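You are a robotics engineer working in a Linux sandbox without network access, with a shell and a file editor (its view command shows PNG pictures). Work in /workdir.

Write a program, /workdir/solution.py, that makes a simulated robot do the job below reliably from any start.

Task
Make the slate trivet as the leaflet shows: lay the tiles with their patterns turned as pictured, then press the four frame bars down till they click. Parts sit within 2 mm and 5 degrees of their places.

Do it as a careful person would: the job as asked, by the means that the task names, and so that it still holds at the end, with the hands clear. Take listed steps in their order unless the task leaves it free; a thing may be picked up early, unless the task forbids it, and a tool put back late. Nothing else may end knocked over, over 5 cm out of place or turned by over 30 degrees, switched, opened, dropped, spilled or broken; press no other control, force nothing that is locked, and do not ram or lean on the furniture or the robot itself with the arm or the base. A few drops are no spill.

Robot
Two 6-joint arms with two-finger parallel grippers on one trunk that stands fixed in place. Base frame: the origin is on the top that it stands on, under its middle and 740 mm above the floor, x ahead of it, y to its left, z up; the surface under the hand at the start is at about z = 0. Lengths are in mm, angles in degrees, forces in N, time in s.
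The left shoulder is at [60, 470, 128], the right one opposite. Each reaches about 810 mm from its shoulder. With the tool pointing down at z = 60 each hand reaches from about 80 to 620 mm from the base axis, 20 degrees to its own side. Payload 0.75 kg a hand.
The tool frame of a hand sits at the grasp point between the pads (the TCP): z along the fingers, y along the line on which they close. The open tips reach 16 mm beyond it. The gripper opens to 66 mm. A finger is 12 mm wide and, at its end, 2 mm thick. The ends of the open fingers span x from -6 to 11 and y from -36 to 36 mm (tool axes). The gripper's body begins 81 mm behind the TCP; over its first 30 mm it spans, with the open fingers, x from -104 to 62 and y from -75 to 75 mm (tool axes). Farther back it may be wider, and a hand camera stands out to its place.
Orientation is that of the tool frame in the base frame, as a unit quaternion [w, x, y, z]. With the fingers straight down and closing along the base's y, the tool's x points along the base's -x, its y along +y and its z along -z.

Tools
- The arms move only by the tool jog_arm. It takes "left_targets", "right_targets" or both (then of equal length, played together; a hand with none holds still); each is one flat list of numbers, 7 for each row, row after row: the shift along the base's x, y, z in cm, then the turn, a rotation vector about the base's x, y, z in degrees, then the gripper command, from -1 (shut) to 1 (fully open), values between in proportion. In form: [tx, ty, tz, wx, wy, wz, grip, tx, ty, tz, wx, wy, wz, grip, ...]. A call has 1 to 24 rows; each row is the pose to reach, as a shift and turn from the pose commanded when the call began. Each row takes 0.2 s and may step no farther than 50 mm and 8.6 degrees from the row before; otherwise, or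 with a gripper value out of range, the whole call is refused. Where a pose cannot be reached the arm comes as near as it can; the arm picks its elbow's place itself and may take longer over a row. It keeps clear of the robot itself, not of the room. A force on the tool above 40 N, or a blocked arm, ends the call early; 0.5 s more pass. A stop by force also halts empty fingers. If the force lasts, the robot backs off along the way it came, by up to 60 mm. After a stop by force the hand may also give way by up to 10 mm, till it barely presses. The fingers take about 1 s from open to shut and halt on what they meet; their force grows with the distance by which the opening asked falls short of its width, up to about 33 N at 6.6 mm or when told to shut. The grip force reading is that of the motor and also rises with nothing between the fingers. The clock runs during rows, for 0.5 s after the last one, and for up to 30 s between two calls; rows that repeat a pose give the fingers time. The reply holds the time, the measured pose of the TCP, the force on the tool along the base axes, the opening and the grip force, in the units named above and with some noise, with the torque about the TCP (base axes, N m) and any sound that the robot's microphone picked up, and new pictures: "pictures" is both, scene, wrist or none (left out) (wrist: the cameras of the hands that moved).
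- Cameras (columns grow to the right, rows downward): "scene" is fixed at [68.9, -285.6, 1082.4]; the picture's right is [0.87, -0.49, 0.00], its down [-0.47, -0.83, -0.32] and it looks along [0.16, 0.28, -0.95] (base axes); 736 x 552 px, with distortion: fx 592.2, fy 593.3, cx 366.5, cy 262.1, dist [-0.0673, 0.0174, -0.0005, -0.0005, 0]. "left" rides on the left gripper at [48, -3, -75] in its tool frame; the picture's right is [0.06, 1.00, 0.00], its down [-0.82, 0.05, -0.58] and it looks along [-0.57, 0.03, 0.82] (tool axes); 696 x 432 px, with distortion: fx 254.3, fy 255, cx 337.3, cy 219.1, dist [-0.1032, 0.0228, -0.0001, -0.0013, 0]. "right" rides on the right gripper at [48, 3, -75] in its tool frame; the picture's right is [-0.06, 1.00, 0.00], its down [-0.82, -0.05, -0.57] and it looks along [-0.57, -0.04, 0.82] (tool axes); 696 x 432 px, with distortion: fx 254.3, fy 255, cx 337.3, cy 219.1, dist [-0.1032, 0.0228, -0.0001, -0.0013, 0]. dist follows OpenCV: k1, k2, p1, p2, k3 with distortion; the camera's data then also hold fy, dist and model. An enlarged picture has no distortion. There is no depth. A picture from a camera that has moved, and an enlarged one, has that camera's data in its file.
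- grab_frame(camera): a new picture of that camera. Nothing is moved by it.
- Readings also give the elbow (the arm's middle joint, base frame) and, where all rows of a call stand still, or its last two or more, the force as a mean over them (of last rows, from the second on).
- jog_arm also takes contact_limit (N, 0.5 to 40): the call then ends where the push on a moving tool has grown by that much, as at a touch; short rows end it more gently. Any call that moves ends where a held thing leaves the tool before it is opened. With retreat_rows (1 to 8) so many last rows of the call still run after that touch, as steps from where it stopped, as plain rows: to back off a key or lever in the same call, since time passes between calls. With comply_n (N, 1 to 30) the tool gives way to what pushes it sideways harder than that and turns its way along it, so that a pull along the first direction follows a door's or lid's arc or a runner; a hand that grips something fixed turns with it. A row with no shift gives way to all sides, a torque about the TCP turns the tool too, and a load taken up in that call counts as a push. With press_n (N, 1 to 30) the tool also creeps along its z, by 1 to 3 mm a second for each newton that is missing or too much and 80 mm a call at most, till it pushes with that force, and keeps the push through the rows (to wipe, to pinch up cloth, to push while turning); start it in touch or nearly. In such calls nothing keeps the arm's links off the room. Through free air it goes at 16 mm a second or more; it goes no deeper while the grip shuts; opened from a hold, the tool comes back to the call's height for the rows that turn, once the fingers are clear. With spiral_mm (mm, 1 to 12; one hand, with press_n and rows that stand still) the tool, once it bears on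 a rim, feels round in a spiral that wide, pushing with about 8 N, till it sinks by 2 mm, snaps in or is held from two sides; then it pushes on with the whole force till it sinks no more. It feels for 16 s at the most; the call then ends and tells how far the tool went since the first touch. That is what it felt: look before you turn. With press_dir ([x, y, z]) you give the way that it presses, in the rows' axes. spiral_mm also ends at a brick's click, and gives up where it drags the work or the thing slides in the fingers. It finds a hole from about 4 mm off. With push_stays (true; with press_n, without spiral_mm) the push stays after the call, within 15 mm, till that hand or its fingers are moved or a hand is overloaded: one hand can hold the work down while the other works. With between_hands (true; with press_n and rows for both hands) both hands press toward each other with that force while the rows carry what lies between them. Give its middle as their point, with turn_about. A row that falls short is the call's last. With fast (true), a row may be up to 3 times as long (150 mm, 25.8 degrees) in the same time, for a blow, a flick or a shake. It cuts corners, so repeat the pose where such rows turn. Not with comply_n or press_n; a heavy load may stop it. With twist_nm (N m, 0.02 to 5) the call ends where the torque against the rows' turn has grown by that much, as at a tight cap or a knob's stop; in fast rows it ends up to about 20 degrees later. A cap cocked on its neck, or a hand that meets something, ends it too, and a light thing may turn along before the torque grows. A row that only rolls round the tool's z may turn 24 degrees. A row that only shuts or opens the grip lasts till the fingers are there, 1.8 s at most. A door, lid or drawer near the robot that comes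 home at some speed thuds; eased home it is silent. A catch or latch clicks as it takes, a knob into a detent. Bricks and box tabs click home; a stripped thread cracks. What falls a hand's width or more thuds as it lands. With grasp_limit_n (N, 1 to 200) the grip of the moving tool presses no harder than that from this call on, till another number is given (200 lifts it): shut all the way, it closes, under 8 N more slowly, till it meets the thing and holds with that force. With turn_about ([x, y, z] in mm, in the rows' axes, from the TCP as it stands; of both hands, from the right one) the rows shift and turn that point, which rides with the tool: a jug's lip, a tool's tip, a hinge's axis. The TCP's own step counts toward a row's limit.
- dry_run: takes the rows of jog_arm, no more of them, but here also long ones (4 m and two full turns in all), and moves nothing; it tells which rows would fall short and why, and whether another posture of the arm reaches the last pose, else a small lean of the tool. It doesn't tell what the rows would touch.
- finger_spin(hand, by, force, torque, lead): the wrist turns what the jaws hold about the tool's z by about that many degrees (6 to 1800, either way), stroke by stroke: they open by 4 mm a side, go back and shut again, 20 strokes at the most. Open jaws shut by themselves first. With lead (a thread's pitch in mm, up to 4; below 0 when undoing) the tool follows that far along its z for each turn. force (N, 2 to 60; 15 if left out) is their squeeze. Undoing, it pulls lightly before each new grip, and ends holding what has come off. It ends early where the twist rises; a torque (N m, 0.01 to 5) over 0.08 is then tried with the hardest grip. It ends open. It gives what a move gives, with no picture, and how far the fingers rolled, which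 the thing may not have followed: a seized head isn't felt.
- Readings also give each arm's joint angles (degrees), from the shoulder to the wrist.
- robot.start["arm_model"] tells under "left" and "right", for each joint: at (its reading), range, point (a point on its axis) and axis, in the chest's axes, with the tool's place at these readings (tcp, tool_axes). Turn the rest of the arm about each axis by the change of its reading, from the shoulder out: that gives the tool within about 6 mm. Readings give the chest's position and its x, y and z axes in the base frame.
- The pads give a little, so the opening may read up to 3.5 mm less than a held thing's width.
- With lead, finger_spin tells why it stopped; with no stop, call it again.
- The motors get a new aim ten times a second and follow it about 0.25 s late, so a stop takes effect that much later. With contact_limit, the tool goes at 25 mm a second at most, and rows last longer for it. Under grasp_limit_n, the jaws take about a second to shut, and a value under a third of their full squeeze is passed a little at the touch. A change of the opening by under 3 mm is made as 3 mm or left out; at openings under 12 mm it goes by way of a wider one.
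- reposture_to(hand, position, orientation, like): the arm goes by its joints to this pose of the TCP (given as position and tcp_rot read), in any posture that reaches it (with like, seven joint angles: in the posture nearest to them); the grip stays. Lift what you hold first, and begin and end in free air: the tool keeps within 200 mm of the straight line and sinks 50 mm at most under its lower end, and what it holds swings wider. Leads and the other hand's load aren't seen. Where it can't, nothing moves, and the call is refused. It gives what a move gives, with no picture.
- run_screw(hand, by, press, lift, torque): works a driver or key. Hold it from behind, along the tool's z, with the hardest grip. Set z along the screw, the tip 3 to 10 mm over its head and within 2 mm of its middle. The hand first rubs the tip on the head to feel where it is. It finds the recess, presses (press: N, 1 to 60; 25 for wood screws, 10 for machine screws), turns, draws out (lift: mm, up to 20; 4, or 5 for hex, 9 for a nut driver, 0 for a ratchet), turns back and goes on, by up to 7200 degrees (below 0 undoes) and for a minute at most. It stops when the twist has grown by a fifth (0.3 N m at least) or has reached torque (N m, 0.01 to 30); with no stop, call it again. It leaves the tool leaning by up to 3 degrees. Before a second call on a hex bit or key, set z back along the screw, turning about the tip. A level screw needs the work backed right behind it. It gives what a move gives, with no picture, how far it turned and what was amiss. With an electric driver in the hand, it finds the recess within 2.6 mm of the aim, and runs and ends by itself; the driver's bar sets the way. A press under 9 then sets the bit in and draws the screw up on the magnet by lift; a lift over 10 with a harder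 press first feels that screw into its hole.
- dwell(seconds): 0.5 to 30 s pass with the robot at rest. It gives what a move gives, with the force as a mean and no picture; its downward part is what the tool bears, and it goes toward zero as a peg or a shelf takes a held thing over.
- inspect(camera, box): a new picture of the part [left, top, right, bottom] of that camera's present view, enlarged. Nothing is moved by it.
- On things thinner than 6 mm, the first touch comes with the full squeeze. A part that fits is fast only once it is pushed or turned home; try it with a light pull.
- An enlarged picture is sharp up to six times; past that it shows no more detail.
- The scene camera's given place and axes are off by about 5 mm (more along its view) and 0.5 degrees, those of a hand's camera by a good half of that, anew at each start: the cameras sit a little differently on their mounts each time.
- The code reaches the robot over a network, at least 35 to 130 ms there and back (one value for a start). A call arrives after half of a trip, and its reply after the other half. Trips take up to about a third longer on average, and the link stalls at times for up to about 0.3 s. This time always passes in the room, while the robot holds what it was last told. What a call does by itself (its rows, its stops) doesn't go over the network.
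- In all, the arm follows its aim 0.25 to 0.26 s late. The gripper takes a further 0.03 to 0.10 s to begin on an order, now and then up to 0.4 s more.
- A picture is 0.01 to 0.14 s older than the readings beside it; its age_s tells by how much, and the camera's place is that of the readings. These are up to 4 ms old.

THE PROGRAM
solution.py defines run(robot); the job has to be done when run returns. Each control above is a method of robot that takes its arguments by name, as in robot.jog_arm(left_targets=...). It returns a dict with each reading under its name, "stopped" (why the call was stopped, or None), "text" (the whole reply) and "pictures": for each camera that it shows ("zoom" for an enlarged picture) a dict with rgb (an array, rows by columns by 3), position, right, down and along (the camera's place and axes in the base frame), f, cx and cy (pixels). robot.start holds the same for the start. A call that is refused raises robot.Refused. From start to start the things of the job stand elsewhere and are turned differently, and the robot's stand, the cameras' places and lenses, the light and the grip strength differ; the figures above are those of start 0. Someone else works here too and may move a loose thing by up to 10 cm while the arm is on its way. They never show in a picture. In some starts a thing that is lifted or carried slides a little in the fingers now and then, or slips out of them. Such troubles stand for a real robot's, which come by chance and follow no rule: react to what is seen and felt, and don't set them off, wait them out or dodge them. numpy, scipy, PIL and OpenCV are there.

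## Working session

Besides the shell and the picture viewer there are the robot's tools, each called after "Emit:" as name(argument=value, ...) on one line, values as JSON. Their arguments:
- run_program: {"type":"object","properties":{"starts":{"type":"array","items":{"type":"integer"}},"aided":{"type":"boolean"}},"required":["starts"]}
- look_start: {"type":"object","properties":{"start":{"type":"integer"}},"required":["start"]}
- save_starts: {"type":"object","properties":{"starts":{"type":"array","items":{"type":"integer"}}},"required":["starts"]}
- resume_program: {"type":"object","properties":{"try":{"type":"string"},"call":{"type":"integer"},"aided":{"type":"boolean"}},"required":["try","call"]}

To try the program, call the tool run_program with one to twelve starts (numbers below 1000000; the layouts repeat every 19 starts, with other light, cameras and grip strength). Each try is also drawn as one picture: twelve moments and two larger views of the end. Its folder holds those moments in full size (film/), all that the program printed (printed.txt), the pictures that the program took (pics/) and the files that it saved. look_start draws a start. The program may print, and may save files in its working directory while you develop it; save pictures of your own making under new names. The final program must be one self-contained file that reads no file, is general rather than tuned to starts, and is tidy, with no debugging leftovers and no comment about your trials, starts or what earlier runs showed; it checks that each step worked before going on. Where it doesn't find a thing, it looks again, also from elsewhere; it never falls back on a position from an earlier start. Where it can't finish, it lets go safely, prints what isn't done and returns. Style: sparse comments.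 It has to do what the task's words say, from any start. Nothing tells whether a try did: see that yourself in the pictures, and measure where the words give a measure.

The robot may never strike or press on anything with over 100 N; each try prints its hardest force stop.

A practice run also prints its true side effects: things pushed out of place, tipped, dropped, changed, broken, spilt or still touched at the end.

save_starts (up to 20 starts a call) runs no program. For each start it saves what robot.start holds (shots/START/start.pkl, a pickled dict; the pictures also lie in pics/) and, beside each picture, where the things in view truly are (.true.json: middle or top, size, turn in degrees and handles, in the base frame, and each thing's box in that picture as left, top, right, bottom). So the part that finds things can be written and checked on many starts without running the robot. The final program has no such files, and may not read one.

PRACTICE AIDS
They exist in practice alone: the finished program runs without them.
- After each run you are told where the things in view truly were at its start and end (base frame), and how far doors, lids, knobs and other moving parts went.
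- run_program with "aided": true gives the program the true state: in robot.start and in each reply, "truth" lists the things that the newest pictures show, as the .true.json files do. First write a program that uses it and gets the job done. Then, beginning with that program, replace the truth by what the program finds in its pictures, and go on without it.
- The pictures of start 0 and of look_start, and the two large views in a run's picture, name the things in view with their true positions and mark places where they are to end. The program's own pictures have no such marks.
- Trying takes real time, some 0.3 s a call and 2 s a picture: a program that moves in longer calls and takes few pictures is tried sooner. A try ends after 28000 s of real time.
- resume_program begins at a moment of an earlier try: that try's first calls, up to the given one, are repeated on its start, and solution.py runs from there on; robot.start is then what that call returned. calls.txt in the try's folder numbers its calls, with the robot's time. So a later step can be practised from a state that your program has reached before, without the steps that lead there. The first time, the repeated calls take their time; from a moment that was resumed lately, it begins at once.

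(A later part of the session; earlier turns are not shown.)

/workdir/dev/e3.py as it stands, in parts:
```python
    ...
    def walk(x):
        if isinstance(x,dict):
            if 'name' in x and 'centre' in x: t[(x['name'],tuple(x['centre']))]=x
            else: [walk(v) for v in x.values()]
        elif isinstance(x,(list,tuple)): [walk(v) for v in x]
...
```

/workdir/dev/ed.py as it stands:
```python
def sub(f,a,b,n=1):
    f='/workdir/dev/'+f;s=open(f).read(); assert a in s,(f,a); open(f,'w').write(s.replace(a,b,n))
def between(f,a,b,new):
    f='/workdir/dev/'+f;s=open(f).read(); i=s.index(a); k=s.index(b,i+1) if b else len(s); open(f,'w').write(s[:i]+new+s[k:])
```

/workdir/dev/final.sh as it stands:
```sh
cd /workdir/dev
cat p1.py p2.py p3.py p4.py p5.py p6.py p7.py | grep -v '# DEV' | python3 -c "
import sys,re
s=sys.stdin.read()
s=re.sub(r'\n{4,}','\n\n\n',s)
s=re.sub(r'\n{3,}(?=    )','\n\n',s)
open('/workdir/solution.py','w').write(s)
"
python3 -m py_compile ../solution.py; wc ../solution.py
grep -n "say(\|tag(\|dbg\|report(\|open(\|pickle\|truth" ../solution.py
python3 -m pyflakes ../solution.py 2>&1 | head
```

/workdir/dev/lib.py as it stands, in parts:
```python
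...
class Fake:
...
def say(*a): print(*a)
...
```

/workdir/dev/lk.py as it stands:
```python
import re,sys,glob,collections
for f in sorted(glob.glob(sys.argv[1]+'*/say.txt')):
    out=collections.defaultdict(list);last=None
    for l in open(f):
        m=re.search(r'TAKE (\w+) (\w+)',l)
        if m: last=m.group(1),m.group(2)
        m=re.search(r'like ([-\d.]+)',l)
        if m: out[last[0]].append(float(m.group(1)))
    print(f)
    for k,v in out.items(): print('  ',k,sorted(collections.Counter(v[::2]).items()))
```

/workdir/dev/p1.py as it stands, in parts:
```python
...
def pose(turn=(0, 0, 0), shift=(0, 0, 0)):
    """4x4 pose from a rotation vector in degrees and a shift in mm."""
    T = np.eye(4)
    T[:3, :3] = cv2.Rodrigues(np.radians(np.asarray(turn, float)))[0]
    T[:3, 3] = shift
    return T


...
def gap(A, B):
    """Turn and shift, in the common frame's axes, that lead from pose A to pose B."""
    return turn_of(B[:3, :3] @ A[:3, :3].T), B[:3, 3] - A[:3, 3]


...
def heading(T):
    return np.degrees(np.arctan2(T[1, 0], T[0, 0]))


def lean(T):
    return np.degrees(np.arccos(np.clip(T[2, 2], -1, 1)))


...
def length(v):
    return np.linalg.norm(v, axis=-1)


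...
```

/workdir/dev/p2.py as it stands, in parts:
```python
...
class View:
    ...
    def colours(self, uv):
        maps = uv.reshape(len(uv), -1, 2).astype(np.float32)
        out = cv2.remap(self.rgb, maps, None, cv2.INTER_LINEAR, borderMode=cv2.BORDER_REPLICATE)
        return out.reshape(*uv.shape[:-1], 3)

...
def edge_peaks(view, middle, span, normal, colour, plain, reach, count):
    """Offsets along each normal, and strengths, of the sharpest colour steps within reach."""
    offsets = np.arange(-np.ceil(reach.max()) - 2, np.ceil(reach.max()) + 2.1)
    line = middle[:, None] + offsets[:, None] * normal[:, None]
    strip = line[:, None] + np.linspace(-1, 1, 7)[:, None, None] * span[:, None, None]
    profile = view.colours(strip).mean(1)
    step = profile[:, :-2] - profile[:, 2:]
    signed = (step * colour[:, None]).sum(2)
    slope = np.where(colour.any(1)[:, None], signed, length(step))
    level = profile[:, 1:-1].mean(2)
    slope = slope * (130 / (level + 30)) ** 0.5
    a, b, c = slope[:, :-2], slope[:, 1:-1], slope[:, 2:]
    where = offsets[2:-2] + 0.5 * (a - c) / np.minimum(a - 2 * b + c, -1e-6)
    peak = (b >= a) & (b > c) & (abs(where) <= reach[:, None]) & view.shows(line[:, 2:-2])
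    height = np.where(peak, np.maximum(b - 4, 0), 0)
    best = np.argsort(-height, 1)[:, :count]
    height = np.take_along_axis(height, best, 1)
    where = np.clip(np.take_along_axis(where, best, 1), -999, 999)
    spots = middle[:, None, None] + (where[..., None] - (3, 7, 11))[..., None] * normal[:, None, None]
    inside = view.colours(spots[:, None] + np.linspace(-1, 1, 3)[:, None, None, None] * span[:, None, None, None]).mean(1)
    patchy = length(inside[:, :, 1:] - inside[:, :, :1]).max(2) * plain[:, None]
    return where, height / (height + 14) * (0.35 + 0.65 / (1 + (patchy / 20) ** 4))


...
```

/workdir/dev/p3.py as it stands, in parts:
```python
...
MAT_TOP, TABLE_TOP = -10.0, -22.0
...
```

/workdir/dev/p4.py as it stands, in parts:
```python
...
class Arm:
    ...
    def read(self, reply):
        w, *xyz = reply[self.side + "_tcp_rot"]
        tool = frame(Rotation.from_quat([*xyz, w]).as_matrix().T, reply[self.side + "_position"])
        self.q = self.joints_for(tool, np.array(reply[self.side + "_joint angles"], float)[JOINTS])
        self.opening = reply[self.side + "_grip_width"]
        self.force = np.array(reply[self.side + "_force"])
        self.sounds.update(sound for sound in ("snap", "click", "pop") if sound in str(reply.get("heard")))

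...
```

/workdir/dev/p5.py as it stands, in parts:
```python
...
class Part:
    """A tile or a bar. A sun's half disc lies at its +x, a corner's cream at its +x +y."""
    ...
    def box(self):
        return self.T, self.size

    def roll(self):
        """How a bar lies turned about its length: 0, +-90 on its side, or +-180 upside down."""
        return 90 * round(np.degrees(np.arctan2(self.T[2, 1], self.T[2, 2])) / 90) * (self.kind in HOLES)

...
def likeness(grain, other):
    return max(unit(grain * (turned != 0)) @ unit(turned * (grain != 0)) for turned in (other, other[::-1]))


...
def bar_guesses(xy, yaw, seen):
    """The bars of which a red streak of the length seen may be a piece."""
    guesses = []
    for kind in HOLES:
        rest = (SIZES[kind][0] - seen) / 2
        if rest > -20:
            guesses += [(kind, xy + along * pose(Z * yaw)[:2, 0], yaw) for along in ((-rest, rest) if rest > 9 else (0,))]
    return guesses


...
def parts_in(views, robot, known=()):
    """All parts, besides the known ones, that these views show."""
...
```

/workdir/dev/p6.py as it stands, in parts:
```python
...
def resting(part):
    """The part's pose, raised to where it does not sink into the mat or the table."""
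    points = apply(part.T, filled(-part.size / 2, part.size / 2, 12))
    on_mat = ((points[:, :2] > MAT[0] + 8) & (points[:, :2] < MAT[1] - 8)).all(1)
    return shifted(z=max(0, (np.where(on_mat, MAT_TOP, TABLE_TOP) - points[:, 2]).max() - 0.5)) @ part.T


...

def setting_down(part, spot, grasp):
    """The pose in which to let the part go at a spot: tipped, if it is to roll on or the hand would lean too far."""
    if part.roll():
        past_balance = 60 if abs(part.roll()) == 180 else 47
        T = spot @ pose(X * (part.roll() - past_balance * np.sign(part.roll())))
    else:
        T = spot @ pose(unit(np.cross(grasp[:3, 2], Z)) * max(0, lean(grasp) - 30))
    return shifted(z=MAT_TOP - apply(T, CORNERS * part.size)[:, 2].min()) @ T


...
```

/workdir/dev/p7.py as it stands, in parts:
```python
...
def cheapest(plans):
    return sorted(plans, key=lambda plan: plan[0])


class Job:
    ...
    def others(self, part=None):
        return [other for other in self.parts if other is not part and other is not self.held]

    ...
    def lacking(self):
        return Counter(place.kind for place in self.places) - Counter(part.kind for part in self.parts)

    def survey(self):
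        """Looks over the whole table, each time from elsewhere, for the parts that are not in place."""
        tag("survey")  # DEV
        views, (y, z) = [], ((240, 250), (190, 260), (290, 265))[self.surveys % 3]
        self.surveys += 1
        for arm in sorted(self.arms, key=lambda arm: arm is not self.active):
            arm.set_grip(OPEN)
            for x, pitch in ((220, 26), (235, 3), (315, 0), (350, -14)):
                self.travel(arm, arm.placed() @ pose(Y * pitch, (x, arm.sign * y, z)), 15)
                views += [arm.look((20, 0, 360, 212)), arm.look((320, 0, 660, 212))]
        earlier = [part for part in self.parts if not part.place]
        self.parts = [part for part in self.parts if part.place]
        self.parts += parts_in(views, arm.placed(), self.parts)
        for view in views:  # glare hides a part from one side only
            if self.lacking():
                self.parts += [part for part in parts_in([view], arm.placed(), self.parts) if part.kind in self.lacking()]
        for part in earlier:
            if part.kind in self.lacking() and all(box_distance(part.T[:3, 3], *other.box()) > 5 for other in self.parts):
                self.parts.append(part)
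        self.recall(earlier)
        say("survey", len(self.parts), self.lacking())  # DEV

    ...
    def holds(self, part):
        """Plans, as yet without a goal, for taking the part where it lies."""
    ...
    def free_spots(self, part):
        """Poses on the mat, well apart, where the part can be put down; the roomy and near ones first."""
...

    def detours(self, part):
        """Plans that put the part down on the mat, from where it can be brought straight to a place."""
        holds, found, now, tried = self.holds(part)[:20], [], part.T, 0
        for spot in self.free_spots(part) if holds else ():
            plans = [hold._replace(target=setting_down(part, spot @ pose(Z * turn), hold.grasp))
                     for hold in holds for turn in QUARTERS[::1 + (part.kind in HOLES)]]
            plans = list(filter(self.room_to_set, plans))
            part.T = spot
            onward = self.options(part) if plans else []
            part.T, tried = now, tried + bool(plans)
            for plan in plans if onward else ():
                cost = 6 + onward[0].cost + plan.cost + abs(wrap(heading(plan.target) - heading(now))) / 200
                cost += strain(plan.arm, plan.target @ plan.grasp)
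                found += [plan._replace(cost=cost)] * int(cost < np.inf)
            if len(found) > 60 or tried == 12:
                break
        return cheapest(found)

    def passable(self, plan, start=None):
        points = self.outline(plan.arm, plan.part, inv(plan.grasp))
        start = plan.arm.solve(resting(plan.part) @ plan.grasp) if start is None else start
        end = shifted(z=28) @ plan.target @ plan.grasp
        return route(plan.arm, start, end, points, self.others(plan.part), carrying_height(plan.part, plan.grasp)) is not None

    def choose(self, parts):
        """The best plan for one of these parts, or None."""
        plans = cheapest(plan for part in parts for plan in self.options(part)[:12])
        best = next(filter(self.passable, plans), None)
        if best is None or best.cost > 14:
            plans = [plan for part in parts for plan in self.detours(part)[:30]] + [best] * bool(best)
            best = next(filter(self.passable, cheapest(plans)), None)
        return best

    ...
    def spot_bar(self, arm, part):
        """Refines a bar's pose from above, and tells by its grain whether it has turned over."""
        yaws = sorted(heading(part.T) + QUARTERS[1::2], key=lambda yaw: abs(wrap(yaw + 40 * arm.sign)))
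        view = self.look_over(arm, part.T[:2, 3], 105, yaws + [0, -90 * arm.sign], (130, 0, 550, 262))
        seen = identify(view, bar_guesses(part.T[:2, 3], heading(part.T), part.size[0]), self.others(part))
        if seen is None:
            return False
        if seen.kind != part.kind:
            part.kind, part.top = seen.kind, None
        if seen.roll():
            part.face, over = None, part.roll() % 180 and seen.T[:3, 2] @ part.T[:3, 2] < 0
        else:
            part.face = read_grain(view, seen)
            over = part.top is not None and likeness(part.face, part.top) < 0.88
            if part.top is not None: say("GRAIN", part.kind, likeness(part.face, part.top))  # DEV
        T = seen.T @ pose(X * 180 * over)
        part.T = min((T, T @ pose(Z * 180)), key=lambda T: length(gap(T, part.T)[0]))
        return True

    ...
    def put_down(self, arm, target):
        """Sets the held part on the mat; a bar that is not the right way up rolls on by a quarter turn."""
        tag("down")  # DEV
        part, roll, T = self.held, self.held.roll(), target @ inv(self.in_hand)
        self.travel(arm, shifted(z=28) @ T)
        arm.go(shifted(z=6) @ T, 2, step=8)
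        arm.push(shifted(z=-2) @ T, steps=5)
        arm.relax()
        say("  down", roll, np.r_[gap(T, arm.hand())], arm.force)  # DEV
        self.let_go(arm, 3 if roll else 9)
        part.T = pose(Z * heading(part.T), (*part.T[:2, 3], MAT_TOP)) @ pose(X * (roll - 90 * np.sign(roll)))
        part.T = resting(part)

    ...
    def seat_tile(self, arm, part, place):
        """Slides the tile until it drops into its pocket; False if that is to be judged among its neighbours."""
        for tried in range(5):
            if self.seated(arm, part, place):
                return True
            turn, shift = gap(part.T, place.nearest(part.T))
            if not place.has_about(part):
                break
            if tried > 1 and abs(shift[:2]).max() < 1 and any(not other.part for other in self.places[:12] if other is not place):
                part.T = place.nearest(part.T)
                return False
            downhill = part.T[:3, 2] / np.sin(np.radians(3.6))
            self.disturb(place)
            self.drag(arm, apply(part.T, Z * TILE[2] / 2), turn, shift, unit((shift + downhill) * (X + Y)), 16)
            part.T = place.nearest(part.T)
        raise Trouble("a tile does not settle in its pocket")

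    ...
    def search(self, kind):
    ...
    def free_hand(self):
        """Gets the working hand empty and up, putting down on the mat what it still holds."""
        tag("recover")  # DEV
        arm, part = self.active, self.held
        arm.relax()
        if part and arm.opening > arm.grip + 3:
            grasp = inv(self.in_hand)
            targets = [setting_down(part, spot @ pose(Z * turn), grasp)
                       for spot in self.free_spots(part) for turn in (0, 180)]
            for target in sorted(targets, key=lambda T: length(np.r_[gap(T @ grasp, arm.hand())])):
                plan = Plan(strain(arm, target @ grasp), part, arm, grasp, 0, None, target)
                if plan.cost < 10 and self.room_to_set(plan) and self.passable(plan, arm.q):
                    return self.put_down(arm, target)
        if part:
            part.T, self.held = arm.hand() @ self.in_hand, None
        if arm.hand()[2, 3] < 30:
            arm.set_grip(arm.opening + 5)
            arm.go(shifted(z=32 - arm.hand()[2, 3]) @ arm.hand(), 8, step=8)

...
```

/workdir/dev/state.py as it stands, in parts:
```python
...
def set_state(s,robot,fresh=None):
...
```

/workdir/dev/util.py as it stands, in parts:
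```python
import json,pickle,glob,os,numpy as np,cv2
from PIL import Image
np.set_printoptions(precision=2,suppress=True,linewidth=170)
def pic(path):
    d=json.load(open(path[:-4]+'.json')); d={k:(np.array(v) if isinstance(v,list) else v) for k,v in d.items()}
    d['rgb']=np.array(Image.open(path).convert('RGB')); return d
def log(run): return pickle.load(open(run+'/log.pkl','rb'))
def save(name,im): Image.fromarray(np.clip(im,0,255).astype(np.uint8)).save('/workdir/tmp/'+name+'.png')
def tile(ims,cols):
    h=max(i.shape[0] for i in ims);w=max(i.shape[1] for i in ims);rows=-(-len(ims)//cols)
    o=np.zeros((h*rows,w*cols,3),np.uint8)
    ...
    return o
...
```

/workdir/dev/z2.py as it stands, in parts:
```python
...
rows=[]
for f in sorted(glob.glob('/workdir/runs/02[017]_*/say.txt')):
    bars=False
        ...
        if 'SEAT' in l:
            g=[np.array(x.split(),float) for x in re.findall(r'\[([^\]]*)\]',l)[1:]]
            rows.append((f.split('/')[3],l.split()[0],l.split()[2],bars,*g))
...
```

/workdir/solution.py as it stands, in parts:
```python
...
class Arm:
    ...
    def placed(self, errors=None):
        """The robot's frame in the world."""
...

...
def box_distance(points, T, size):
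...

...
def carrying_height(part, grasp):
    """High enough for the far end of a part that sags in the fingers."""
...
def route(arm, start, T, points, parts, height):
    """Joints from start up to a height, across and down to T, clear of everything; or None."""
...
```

View /workdir/tmp/z5.png

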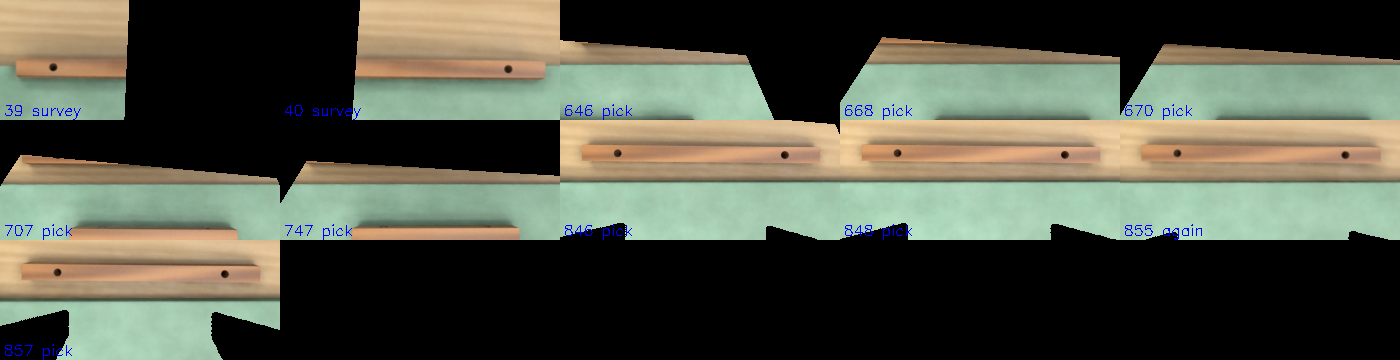

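```bash
cd /workdir/dev; cat > z6.py <<'EOF'
from lib import *
import re
rows=[]
for run in sorted(glob.glob('/workdir/runs/028_*')):
    L=log(run);lines=open(run+'/say.txt').read().split('\n');take=None
    for n,l in enumerate(lines):
        if 'TAKE' in l: take=l
        if re.search(r'down -?180',l):
            i=int(l[1:l.index(']')]);side=take.split()[3];kind=take.split()[2]
            nxt=[m for m in lines[n+1:n+14] if 'TAKE' in m]
            after=[]
            for m in lines[n+2:]:
                if 'like' in m: after='back';break
                if re.search(r'down -?90|width 1[01]',m): after='side';break
                if 'TAKE' in m or 'TROUBLE' in m: after='?';break
            g=np.array(re.findall(r'\[([^\]]*)\]',l)[1].split(),float)
            F=L[i-1][2][side+'_force'];F0=L[i-2][2][side+'_force']
            off=re.findall(r'\[([^\]]*)\]',take)[3].split()[0]
            rows.append((after,kind,round(F[2]-F0[2],1),F[2],g[5],g[1],off,run[-2:],i))
for r in sorted(rows,key=lambda r:r[3]): print(*r)
EOF
python3 z6.py; cat x3.py
```

```text
back short 0.0 0.4 -1.7 0.29 -53.6 39 779
back short 2.3 0.9 -1.99 -0.07 53.6 51 1043
back short 1.7 1.0 -1.03 -0.47 -47.6 39 758
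back short 0.0 1.7 38.7 0.47 -47.6 51 1158
back long 2.4 1.8 -2.02 -0.0 -83. 41 872
side long 1.9 1.8 -1.28 -0.05 -83. 51 912
side short 2.1 2.0 -0.99 0.1 -47.6 39 558
back long 3.4 2.5 -0.72 0.21 -83. 41 1199
back short 4.9 2.5 -1.56 -1.12 47.6 51 500
back long 3.6 2.6 -0.34 -0.23 -89. 51 1288
back long 3.5 2.9 -0.79 0.14 -83. 39 1284
back long 4.2 3.0 -0.53 0.41 -83. 41 1158
side short 3.7 3.6 -0.17 -0.19 -53.6 38 660
back long 4.3 3.7 0.48 0.08 -83. 38 1017
side long 5.1 3.8 1.61 0.0 -83. 41 919
back long 4.2 3.8 -1.36 0.05 -89. 51 771
back long 3.9 3.9 0.32 0.01 -89. 38 995
side long 4.7 4.0 -1.54 0.05 0. 51 714
? long 3.8 4.4 -0.51 0.18 -83. 33 1238
side short 4.4 4.5 -0.13 -0.37 -47.6 38 536
back long 5.7 4.5 -0.1 -0.2 -83. 38 1428
side long 4.8 4.6 0.21 0.2 -83. 38 955
side short 5.0 4.7 -2.13 0.33 47.6 51 542
back short 4.8 4.8 -0.2 -0.05 53.6 51 519
? short 4.8 4.9 -1.55 -0.05 -53.6 39 600
back short 5.2 5.0 -1.03 -0.19 47.6 41 663
side long 5.5 5.0 -0.17 0.05 0. 41 958
back long 5.6 5.0 -0.77 0.05 -89. 51 848
side long 6.5 5.1 -0.87 -0.2 83. 41 1306
back long 5.7 5.1 -0.21 0.15 89. 51 749
back long 5.7 5.2 0.12 -0.02 83. 38 1406
back long 7.4 5.2 -0.53 -0.06 -83. 41 1179
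back long 5.9 5.3 0.83 -0.25 83. 39 924
? short 5.9 5.3 -0.41 0.24 53.6 51 1061
back long 7.8 5.4 -0.25 -0.17 83. 41 1285
back short 5.5 5.6 -0.6 -0.2 53.6 51 476
back short 6.0 5.6 -0.26 0.24 53.6 51 589
back long 8.0 5.7 -0.2 -0.45 -89. 41 1119
side short 6.1 5.8 -0.49 -0.47 53.6 51 612
side short 7.2 5.9 -1.11 -0.19 47.6 41 702
back long 6.8 5.9 -0.38 0.0 89. 51 1315
back short 6.9 6.1 2.19 -0.52 -53.6 38 695
side long 6.8 6.1 0.16 0.09 -83. 38 1367
back short 7.4 6.3 2.1 -0.29 47.6 38 639
back long 6.4 6.3 -0.52 -0.06 -89. 51 1343
back long 7.5 6.4 0.09 -0.14 83. 38 1343
side long 6.5 6.4 -0.59 -0.17 89. 51 1370
side long 6.4 6.5 -0.2 -0.2 89. 39 1096
back long 8.1 6.7 0.25 -0.24 83. 33 1218
side long 8.5 6.7 0.97 -0.26 -83. 33 1286
back short 6.9 6.7 2.73 -0.35 -53.6 38 776
side long 9.1 7.2 -0.2 -0.03 89. 39 1040
side short 9.0 7.3 -0.44 0.3 -47.6 39 626
side long 8.9 7.4 0.84 -0.22 -83. 33 1159
side short 9.0 7.4 -0.59 -0.49 -47.6 38 570
back long 8.0 7.5 0.72 -0.05 89. 33 872
back long 7.5 7.6 0.37 -0.11 83. 38 1472
back long 8.8 7.7 0.14 -0.22 -43. 33 1093
side short 7.9 7.8 2.09 -0.29 53.6 38 834
side long 8.7 7.8 -0.3 0.08 89. 51 872
side short 8.5 7.8 1.64 -0.09 -47.6 51 1084
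side short 8.6 7.9 0.11 0.05 53.6 39 720
side long 8.7 7.9 1.22 -0.24 -83. 50 911
back long 9.4 8.0 1.6 -0.32 -83. 33 815
back long 9.5 8.0 0.77 -0.12 -83. 33 1197
back short 8.2 8.0 2.54 -0.56 -53.6 38 737
back long 8.8 8.2 -0.02 -0.25 89. 51 825
side short 8.9 8.3 2.36 -0.33 -53.6 38 910
side short 8.5 8.3 0.9 -0.34 -47.6 51 953
back long 10.1 8.4 0.61 -0.36 -83. 33 1135
back long 8.5 8.4 -0.12 0.03 89. 39 1157
side short 8.0 8.4 1.61 -0.26 53.6 41 564
back long 8.8 8.5 -0.35 -0.31 89. 41 1262
side long 9.4 8.6 0.58 -0.32 89. 33 775
side long 8.1 8.6 0.8 -0.44 89. 41 1218
back short 8.7 8.7 2.23 -0.31 -53.6 38 867
back long 10.3 8.9 0.75 -0.26 -83. 33 1111
side long 10.1 9.0 1.51 -0.62 83. 33 1003
back long 9.7 9.0 0.52 0.09 -89. 41 896
back short 9.6 9.0 0.73 -0.26 53.6 50 801
back short 9.8 9.4 1.11 -0.04 47.6 41 682
side short 10.0 9.4 0.95 -0.21 -47.6 51 1004
side short 10.0 9.7 1.02 -0.43 -53.6 50 719
back short 9.5 9.8 1.57 0.05 53.6 38 716
side long 10.9 9.9 1.61 -0.5 83. 41 1038
side short 11.5 9.9 1.09 -0.48 47.6 50 760
back long 11.7 9.9 0.68 -0.31 -83. 50 1042
back short 11.0 10.0 1.47 -0.1 53.6 38 888
side short 10.8 10.2 0.81 -0.25 -47.6 33 490
back long 10.5 10.4 2.44 -0.31 -89. 38 1052
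side long 12.2 10.4 1.42 -0.51 83. 41 998
back long 12.1 10.7 0.58 -0.76 83. 33 936
side short 11.0 10.7 -0.28 -0.55 47.6 50 823
side long 10.7 10.7 1.69 -0.41 -83. 50 948
side long 12.0 10.7 0.99 -0.55 -83. 50 1100
back short 12.0 10.9 1.33 -0.2 -53.6 33 652
? long 11.6 10.9 1.22 -0.34 -83. 33 836
back short 11.1 10.9 1.41 -0.24 53.6 38 756
side short 10.8 10.9 0.08 -0.61 53.6 41 740
side short 11.1 10.9 0.44 0.1 47.6 41 781
back short 12.9 11.0 0.19 -0.05 -53.6 33 530
side long 12.1 11.0 1.25 -0.62 83. 39 1305
back long 11.4 11.3 1.29 -0.06 83. 39 876
side short 10.3 11.6 0.67 -0.41 -47.6 33 696
back short 12.5 11.6 0.34 -0.18 -53.6 39 700
side short 13.3 11.7 1.22 0.05 53.6 38 797
back long 13.8 11.8 -0.09 -0.01 -83. 38 1449
side short 13.5 12.0 0.03 -0.07 47.6 50 604
side short 11.4 12.1 1.28 -0.31 -47.6 33 597
back long 13.4 12.1 1.05 -0.47 -83. 39 1076
side long 14.0 12.2 1.35 -0.6 83. 33 897
back long 13.4 12.2 1.29 -0.66 -83. 39 944
side short 12.0 12.2 2.51 -0.09 -53.6 50 646
back long 13.7 12.7 2.25 -0.66 0. 38 1287
back long 12.8 12.7 0.74 -0.12 89. 41 1139
side long 14.7 12.9 0.82 -0.45 -83. 39 1176
back long 13.6 13.1 2.7 -0.49 -89. 39 965
side short 13.2 13.2 1.26 -0.22 47.6 41 524
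side short 13.1 13.3 0.58 0.16 -47.6 39 801
back short 14.6 13.7 2.27 -0.49 -53.6 33 675
side long 13.6 13.8 2.69 -0.85 89. 39 990
back long 14.9 13.8 1.04 -0.7 -83. 39 1134
back long 14.9 13.9 2.12 -0.77 83. 33 958
back long 16.2 15.2 2.27 -0.72 -83. 38 1111
back long 16.9 15.2 2.7 -0.99 89. 39 899
? long 16.2 15.4 2.49 -0.96 -83. 38 1202
side long 17.5 15.8 1.21 -0.52 -83. 50 1062
side long 16.4 15.9 1.42 -0.5 -83. 39 1211
back long 18.2 16.6 1.49 -1.0 83. 33 979
side long 19.4 17.6 2.19 -0.82 -83. 38 1168
side long 19.4 18.4 2.12 -0.72 83. 38 1129
back long 20.0 19.4 2.34 -0.93 -83. 38 1072
? long 19.2 19.5 2.47 -0.99 83. 38 1309
back short 20.1 23.6 3.96 -1.16 53.6 51 1201
back short 28.7 28.2 5.89 -1.48 -53.6 41 641

VAR=dict(theta=47,depth=6.0,open=3,mode=0)
SKIP=[];_sb=Job.spot_bar
Job.spot_bar=lambda s,a,p: bool(SKIP) or _sb(s,a,p)
def likeness(a,b): return 1.0
def snap(arm,t):
    tag(t);arm.look((230,100,450,237));tag('down')
def put_down(self, arm, target):
    tag("down")
    part, roll = self.held, self.held.roll();big=abs(roll)==180
    if big:
        T=target@pose(X*-np.sign(roll)*(VAR['theta']-47))
        target=shifted(z=MAT_TOP - apply(T, CORNERS * part.size)[:, 2].min()) @ T
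    T=target @ inv(self.in_hand)
    away = toppling(part, T)
    self.travel(arm, shifted(z=28) @ T)
    arm.go(shifted(z=8) @ T, 2, step=8)
    say("  above", roll, lean(T), np.r_[gap(T, arm.hand())], arm.force)
    if big: snap(arm,'s')
    arm.push(shifted(z=-2) @ T,steps=5)
    say("  pushed", roll, np.r_[gap(T, arm.hand())], arm.force)
    arm.relax()
    say("  down", roll, np.r_[gap(T, arm.hand())], arm.force)
    if big: snap(arm,'s')
    spare=VAR['open'] if big else 3
    u=unit(away);T0=arm.hand()
    w=part.width(self.in_hand)
    if big:
        step,late=VAR['step'],VAR['late']
        pts=[u*step*k for k in range(1,late+3)]
        pts+=[pts[-1]+u*5+Z*8,pts[-1]+u*8+Z*16]
        start,targets=arm.chain(arm.aim)[0],[];off=arm.aim-arm.q
        for k,p in enumerate(pts):
            aim=arm.goal(shifted(*p)@T0)+off
            turn,shift=gap(start,arm.chain(aim)[0]);targets+=[*(shift/10),*turn,(arm.grip if k<late else w+spare)/33-1]
        r=self.robot.jog_arm(**{arm.side+'_targets':[float(v) for v in targets]});arm.aim=aim;arm.read(r);arm.grip=w+spare
        say('  swept',r['stopped'],np.r_[gap(T,arm.hand())])
        if r['stopped']: arm.aim,arm.slack,arm.bias=arm.q,np.zeros(6),np.zeros(6)
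        snap(arm,'s')
        part.T=T0@self.in_hand;self.held=None;away=u*2*(step*late+6)
    else:
        if roll: arm.set_grip(w+spare)
        self.let_go(arm, spare if roll else 9, away)
    flat = pose(Z * heading(part.T), (*part.T[:2, 3], MAT_TOP))
    part.T = shifted(*away / 2) @ flat @ pose(X * (roll - 90 * np.sign(roll)))
    part.T = resting(part)
Job.put_down=put_down
VARS=[dict(theta=50,depth=5,open=4,step=12,late=0),dict(theta=50,depth=5,open=4,step=12,late=1),dict(theta=50,depth=4,open=4,step=8,late=1),dict(theta=47,depth=6,open=4,step=12,late=1),dict(theta=52,depth=4,open=6,step=10,late=2),dict(theta=50,depth=5,open=4,step=6,late=1),dict(theta=50,depth=5,open=4,step=12,late=1),dict(theta=50,depth=5,open=4,step=8,late=1)]
def experiment(j):
    done=0
    part=min((p for p in j.parts if p.kind=='short'),key=lambda p:-p.T[1,3])
    for n in range(20):
        if done>=len(VARS): break
        k=done%len(VARS);VAR.update(VARS[k]);j.failed=[]
        try:
            if not j.spot_bar(j.nearest_arm(part.T),part): j.find_again(j.active,part)
            part.top=None
            if part.roll()%180:
                plan=j.choose([part])
                if plan and j.pick(plan): j.put_down(plan.arm,plan.target)
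                continue
            if part.roll()==0: part.T=part.T@pose(X*180)
            plan=next(p for p in j.detours(part) if p.target[1,3]>300 and (p.target@p.grasp)[1,2]>0.5 and j.passable(p))
            plan=plan._replace(grasp=shifted(z=VAR['depth']-6)@plan.grasp,target=shifted(y=-8)@plan.target)
            j.busy=part;SKIP.append(1)
            try: ok=j.pick(plan)
            finally: SKIP.pop()
            if not ok: continue
            j.put_down(plan.arm,plan.target);was=part.T
            ok=j.spot_bar(plan.arm,part)
            if not ok: j.find_again(plan.arm,part)
            print('V',k,part.kind,plan.arm.side,plan.target[:2,3].round(),'ok' if part.roll()%180 else 'FLAT',ok,(part.T[:3,3]-was[:3,3]).round(1));done+=1
            say('RESULT',k,part.roll())
        except Trouble as e:
            say('TROUBLE',e)
            any(j.attempt(j.recover) for _ in range(3))
```

```bash
cd /workdir/dev; cat > z7.py <<'EOF'
from lib import *
import time
S=pickle.load(open('/workdir/runs/028_start51/states.pkl','rb'))
for call,kind in ((1208,'short'),(1448,'long')):
    j=set_state(S[call-1],Fake(13))
    p=[p for p in j.parts if p.kind==kind and not p.place][0]
    if p.roll()!=180 and p.roll()!=-180: p.T=p.T@pose(X*180)
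    print(kind,p.T[:3,3],heading(p.T),p.roll(),len(j.failed))
    t=time.time();H=j.holds(p);print('holds',len(H),[(round(h.cost,1),h.arm.side[0],round(lean(p.T@h.grasp))) for h in H[:20]])
    D=j.detours(p);print('detours',len(D),[(round(d.cost),d.arm.side[0],d.target[:2,3].round(),j.passable(d)) for d in D[:30]],time.time()-t)
    c=j.choose([p]);print(c and (c.cost,c.target[:3,3],lean(c.target)))
EOF
python3 z7.py
```

```text
short [-147.34  252.44   -3.05] -84.73719289679904 -180 1
holds 32 [(np.float64(0.0), 'l', 1), (np.float64(0.6), 'l', 9), (np.float64(0.8), 'l', 11), (np.float64(0.9), 'l', 1), (np.float64(1.0), 'l', 1), (np.float64(1.0), 'l', 1), (np.float64(1.6), 'l', 9), (np.float64(1.6), 'l', 9), (np.float64(1.8), 'l', 11), (np.float64(2.3), 'l', 9), (np.float64(2.4), 'l', 19), (np.float64(2.6), 'l', 21), (np.float64(3.1), 'l', 9), (np.float64(3.4), 'l', 19), (np.float64(3.4), 'l', 19), (np.float64(3.4), 'l', 19), (np.float64(5.2), 'l', 19), (np.float64(5.3), 'l', 29), (np.float64(5.3), 'l', 29), (np.float64(5.7), 'l', 9)]
detours 1 [(8, 'l', array([ 50., 260.]), False)] 8.074366569519043
None
long [-205.41  -46.97  -15.24] -90.14654664918784 180 1
holds 10 [(np.float64(11.8), 'r', 30), (np.float64(12.2), 'r', 30), (np.float64(12.4), 'l', 30), (np.float64(12.7), 'r', 20), (np.float64(12.8), 'l', 30), (np.float64(14.7), 'l', 20), (np.float64(17.7), 'r', 30), (np.float64(17.8), 'r', 30), (np.float64(18.5), 'l', 30), (np.float64(18.6), 'l', 30)]
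detours 0 [] 2.163517951965332
None
```

```bash
cd /workdir/dev; cp p6.py p6_v7.py; python3 - <<'EOF'
from ed import *
sub('p6.py','''def setting_down(part, spot, grasp):
    """The pose in which to let the part go at a spot: tipped, if it is to roll on or the hand would lean too far."""
    if part.roll():
        past_balance = 60 if abs(part.roll()) == 180 else 47
        T = spot @ pose(X * (part.roll() - past_balance * np.sign(part.roll())))
''','''def setting_down(part, spot, grasp, rolling):
    """The pose in which to let the part go at a spot: tipped, if it is to roll on or the hand would lean too far."""
    if part.roll():
        past_balance = 60 if abs(part.roll()) == 180 else 47
        T = spot @ pose(X * (part.roll() - rolling * past_balance * np.sign(part.roll())))
''')
sub('p7.py','''    def detours(self, part):
        """Plans that put the part down on the mat, from where it can be brought straight to a place."""
        holds, found, now, tried = self.holds(part)[:20], [], part.T, 0
        for spot in self.free_spots(part) if holds else ():
            plans = [hold._replace(target=setting_down(part, spot @ pose(Z * turn), hold.grasp))
''','''    def detours(self, part, rolling):
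        """Plans that put the part down on the mat, from where it can be brought straight to a place."""
        holds, found, now, tried = self.holds(part)[:20], [], part.T, 0
        spots = [spot for spot in self.free_spots(part) if rolling or length(gap(spot, now)[1]) > 60]
        for spot in spots if holds else ():
            plans = [hold._replace(target=setting_down(part, spot @ pose(Z * turn), hold.grasp, rolling))
''')
sub('p7.py','''            plans = [plan for part in parts for plan in self.detours(part)[:30]] + [best] * bool(best)
            best = next(filter(self.passable, cheapest(plans)), None)
''','''            plans = [plan for part in parts for plan in self.detours(part, True)[:30]] + [best] * bool(best)
            best = next(filter(self.passable, cheapest(plans)), None)
        if best is None:  # a bar that cannot be rolled from where it lies is moved as it is first
            plans = [plan for part in parts if part.roll() for plan in self.detours(part, False)[:30]]
            best = next(filter(self.passable, cheapest(plans)), None)
''')
sub('p7.py','''        """Sets the held part on the mat; a bar that is not the right way up rolls on by a quarter turn."""''',
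'''        """Sets the held part on the mat; a bar that is let go tipped rolls on by a quarter turn."""''')
sub('p7.py','''        part.T = pose(Z * heading(part.T), (*part.T[:2, 3], MAT_TOP)) @ pose(X * (roll - 90 * np.sign(roll)))
''','''        part.T = pose(Z * heading(part.T), (*part.T[:2, 3], MAT_TOP)) @ pose(X * Part(part.kind, target).roll())
''')
sub('p7.py','''setting_down(part, spot @ pose(Z * turn), grasp)
''','''setting_down(part, spot @ pose(Z * turn), grasp, False)
''')
EOF
cat > z7.py <<'EOF'
from lib import *
import time
S=pickle.load(open('/workdir/runs/028_start51/states.pkl','rb'))
for call,kind in ((1208,'short'),(1448,'long')):
    j=set_state(S[call-1],Fake(13))
    p=[p for p in j.parts if p.kind==kind and not p.place][0]
    if p.roll()!=180 and p.roll()!=-180: p.T=p.T@pose(X*180)
    for n in range(5):
        t=time.time();c=j.choose([p]);print(kind,p.T[:3,3],p.roll(),'->',c and (round(c.cost,1),c.arm.side,c.target[:3,3],round(lean(c.target)),bool(c.place)),round(time.time()-t))
        if c is None or c.place: break
        p.T=pose(Z*heading(c.target),(*c.target[:2,3],MAT_TOP))@pose(X*Part(kind,c.target).roll());p.T=resting(p)
EOF
python3 z7.py; cat ty2.py
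```

```text
short [-147.34  252.44   -3.05] -180 -> (np.float64(6.7), 'left', array([-30., 180.,  -4.]), 180, False) 12
short [-30.  180.   -4.5] -180 -> (np.float64(7.7), 'left', array([-70.  , 300.  ,   0.36]), 120, False) 8
short [-70. 300.  -2.] -90 -> (np.float64(6.3), 'left', array([-30.  , 180.  ,   0.19]), 43, False) 4
short [-30.  180.   -4.5] 0 -> (np.float64(0.3), 'left', array([  0. , 114.4,   6. ]), 0, True) 1
long [-205.41  -46.97  -15.24] 180 -> (np.float64(18.6), 'right', array([-130.,   40.,   -4.]), 180, False) 18
long [-130.    40.    -4.5] 180 -> (np.float64(8.6), 'left', array([-150.  ,   20.  ,    0.36]), 120, False) 8
long [-150.   20.   -2.] 90 -> (np.float64(7.1), 'right', array([-150.  , -160.  ,    0.19]), 43, False) 10
long [-150.  -160.    -4.5] 0 -> (np.float64(1.1), 'right', array([88.45,  0.  ,  6.  ]), 0, True) 1
from lib import *
import time,sys
np.set_printoptions(precision=0,suppress=True,linewidth=170)
S=pickle.load(open('/workdir/runs/021_start39/states.pkl','rb'))
j=set_state(S[1383],None);a=j.active
print(route(a,a.q,a.placed()@a.rest,j.outline(a),j.others(),50) is not None)
import re
for st in sys.argv[1:]:
    run='/workdir/runs/021_start'+st;S=pickle.load(open(run+'/states.pkl','rb'))
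    call=int(re.search(r'\[(\d+)\] TAKE short',open(run+'/say.txt').read()).group(1))
    j=set_state(S[call],None)
    for p in j.parts:
        if p.kind in HOLES and not p.place and not p.roll():
            T=p.T;p.T=T@pose(X*180);t=time.time();b=j.choose([p])
            print(st,p.kind,T[:2,3],b and (b.arm.side,round(b.cost,1),b.target[:2,3],(b.target@b.grasp)[:3,2]*10,turn_of(b.grasp).round(),b.grasp[0,3].round()),round(time.time()-t,1),flush=True)
            p.T=T
```

```bash
cd /workdir/dev; python3 lk.py /workdir/runs/028_; grep -h GRAIN /workdir/runs/02[07]_*/say.txt | awk '{printf "%s %.2f; ",$3,$4}'
```

```text
/workdir/runs/028_start33/say.txt
   short [(0.55, 4), (0.75, 1), (0.76, 6), (0.77, 1), (0.98, 1), (0.99, 1), (1.0, 4)]
   long [(0.46, 1), (0.48, 1), (0.49, 2), (0.5, 4), (0.51, 1), (0.53, 3), (0.54, 1), (0.56, 1), (0.6, 1), (0.64, 1), (0.99, 15), (1.0, 7)]
/workdir/runs/028_start38/say.txt
   short [(0.55, 4), (0.56, 4), (0.57, 1), (0.58, 1), (0.59, 1), (0.6, 1), (0.62, 2), (0.63, 2), (0.64, 4), (0.79, 2), (0.96, 1), (0.97, 1), (0.99, 1), (1.0, 5)]
   long [(0.52, 2), (0.55, 4), (0.56, 6), (0.97, 7), (0.99, 20), (1.0, 6)]
/workdir/runs/028_start39/say.txt
   short [(0.54, 2), (0.57, 2), (0.75, 1), (0.77, 2), (0.78, 3), (0.99, 1), (1.0, 7)]
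   long [(0.51, 1), (0.52, 2), (0.54, 2), (0.55, 1), (0.56, 1), (0.57, 1), (0.98, 1), (0.99, 14), (1.0, 12)]
/workdir/runs/028_start41/say.txt
   short [(0.55, 2), (0.8, 2), (0.81, 2), (0.97, 1), (0.99, 1), (1.0, 10)]
   long [(0.48, 1), (0.49, 1), (0.5, 1), (0.51, 1), (0.53, 2), (0.54, 1), (0.55, 3), (0.98, 1), (0.99, 6), (1.0, 15)]
/workdir/runs/028_start50/say.txt
   short [(0.63, 1), (0.64, 1), (0.79, 1), (0.8, 1), (0.81, 1), (0.82, 3), (0.99, 1), (1.0, 5)]
   long [(0.55, 2), (0.56, 2), (0.99, 1), (1.0, 7)]
/workdir/runs/028_start51/say.txt
   short [(0.76, 2), (0.77, 3), (0.78, 1), (0.79, 2), (0.92, 3), (0.94, 2), (0.95, 1), (0.98, 1), (0.99, 2), (1.0, 18)]
   long [(0.49, 2), (0.5, 1), (0.51, 1), (0.52, 2), (0.54, 3), (0.55, 1), (0.56, 1), (0.98, 11), (0.99, 11), (1.0, 3)]
short 1.00; short 1.00; long 0.91; short 0.99; 
```

```bash
cd /workdir/dev; python3 - <<'EOF'
from ed import *
sub('p7.py','likeness(part.face, part.top) < 0.88','likeness(part.face, part.top) < 0.87')
sub('p2.py','''    inside = view.colours(spots[:, None] + np.linspace(-1, 1, 3)[:, None, None, None] * span[:, None, None, None]).mean(1)
''','''    sideways = np.linspace(-1, 1, 3)[:, None, None, None] * span[:, None, None, None]
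    inside = view.colours(spots[:, None] + sideways).mean(1)
''')
sub('p5.py','''            guesses += [(kind, xy + along * pose(Z * yaw)[:2, 0], yaw) for along in ((-rest, rest) if rest > 9 else (0,))]
''','''            shifts = (-rest, rest) if rest > 9 else (0,)
            guesses += [(kind, xy + along * pose(Z * yaw)[:2, 0], yaw) for along in shifts]
''')
sub('p7.py','''                self.parts += [part for part in parts_in([view], arm.placed(), self.parts) if part.kind in self.lacking()]
        for part in earlier:
            if part.kind in self.lacking() and all(box_distance(part.T[:3, 3], *other.box()) > 5 for other in self.parts):
                self.parts.append(part)
''','''                more = parts_in([view], arm.placed(), self.parts)
                self.parts += [part for part in more if part.kind in self.lacking()]
        for part in earlier:
            apart = all(box_distance(part.T[:3, 3], *other.box()) > 5 for other in self.parts)
            if apart and part.kind in self.lacking():
                self.parts.append(part)
''')
sub('p7.py','''        return route(plan.arm, start, end, points, self.others(plan.part), carrying_height(plan.part, plan.grasp)) is not None
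''','''        height = carrying_height(plan.part, plan.grasp)
        return route(plan.arm, start, end, points, self.others(plan.part), height) is not None
''')
sub('p7.py','''            if tried > 1 and abs(shift[:2]).max() < 1 and any(not other.part for other in self.places[:12] if other is not place):
''','''            unfinished = any(not other.part for other in self.places[:12] if other is not place)
            if tried > 1 and abs(shift[:2]).max() < 1 and unfinished:
''')
EOF
sh final.sh; awk 'length>120 {print FNR": "length}' ../solution.py; grep -n "#" ../solution.py | grep -v "# -----"; python3 - <<'EOF'
import ast,builtins,re
src=open('/workdir/solution.py').read();t=ast.parse(src)
defs=[n.name for n in ast.walk(t) if isinstance(n,(ast.FunctionDef,ast.ClassDef))]
stores={n.id for n in ast.walk(t) if isinstance(n,ast.Name) and isinstance(n.ctx,ast.Store)}|{a.arg for n in ast.walk(t) if isinstance(n,ast.arguments) for a in n.args+([n.vararg] if n.vararg else [])}
loads={n.id for n in ast.walk(t) if isinstance(n,ast.Name) and isinstance(n.ctx,ast.Load)}
print('undefined',loads-stores-set(defs)-set(dir(builtins)))
print('unused',[d for d in set(defs)|stores if len(re.findall(r'\b'+d+r'\b',src))<2])
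EOF
cp ../solution.py final_a.py
```

```text
 1735 10999 84235 ../solution.py
python3.13: No module named pyflakes
245:# World frame: origin in the middle of the base's top face, x away from the robot, z up.
246:# Hand frame: origin between the fingertips, z up the fingers, y along the jaws, camera at -x.
293:# The patterns end just short of the sides named with them, and stand in for those sides.
359:STIFFNESS = np.array([1.0, 3.5, 2.5, 1.5, 2.5, 1.0])  # N m per degree
362:# Spread of an arm's unknowns: joint zeros, sag, hand mount, and the robot's pose in the world.
612:        self.face, self.top = None, None  # a bar's grain as last seen, and before it was first lifted
680:    if (abs(T[:2, 3]) < BASE / 2 + 5).all():  # the base's pale rim and its pegs have a bar's edges
751:    # A bar clicks only the right way up; one that has rolled off the mat has its top facing outward.
830:        elif 24 < reach < 44:  # the half disc of a sun whose cream looks like the table
1005:    for ahead in (-90, -50):  # out from the trunk first
1158:        for view in views:  # glare hides a part from one side only
1248:            return np.inf  # held elsewhere than at a hole, a bar pivots in the fingers when it meets the peg
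1329:        if best is None:  # a bar that cannot be rolled from where it lies is moved as it is first
1514:        framed = any(other.part for other in self.places[12:])  # a bar's edges beside a tile mimic a tilt
1701:        if sum(arm.sounds.pop("pop", 0) for arm in self.arms):  # a bar has sprung loose
undefined {'cv2', 'trouble', 'np', 'Counter', 'namedtuple', 'Rotation', 'itertools'}
unused ['run']
```

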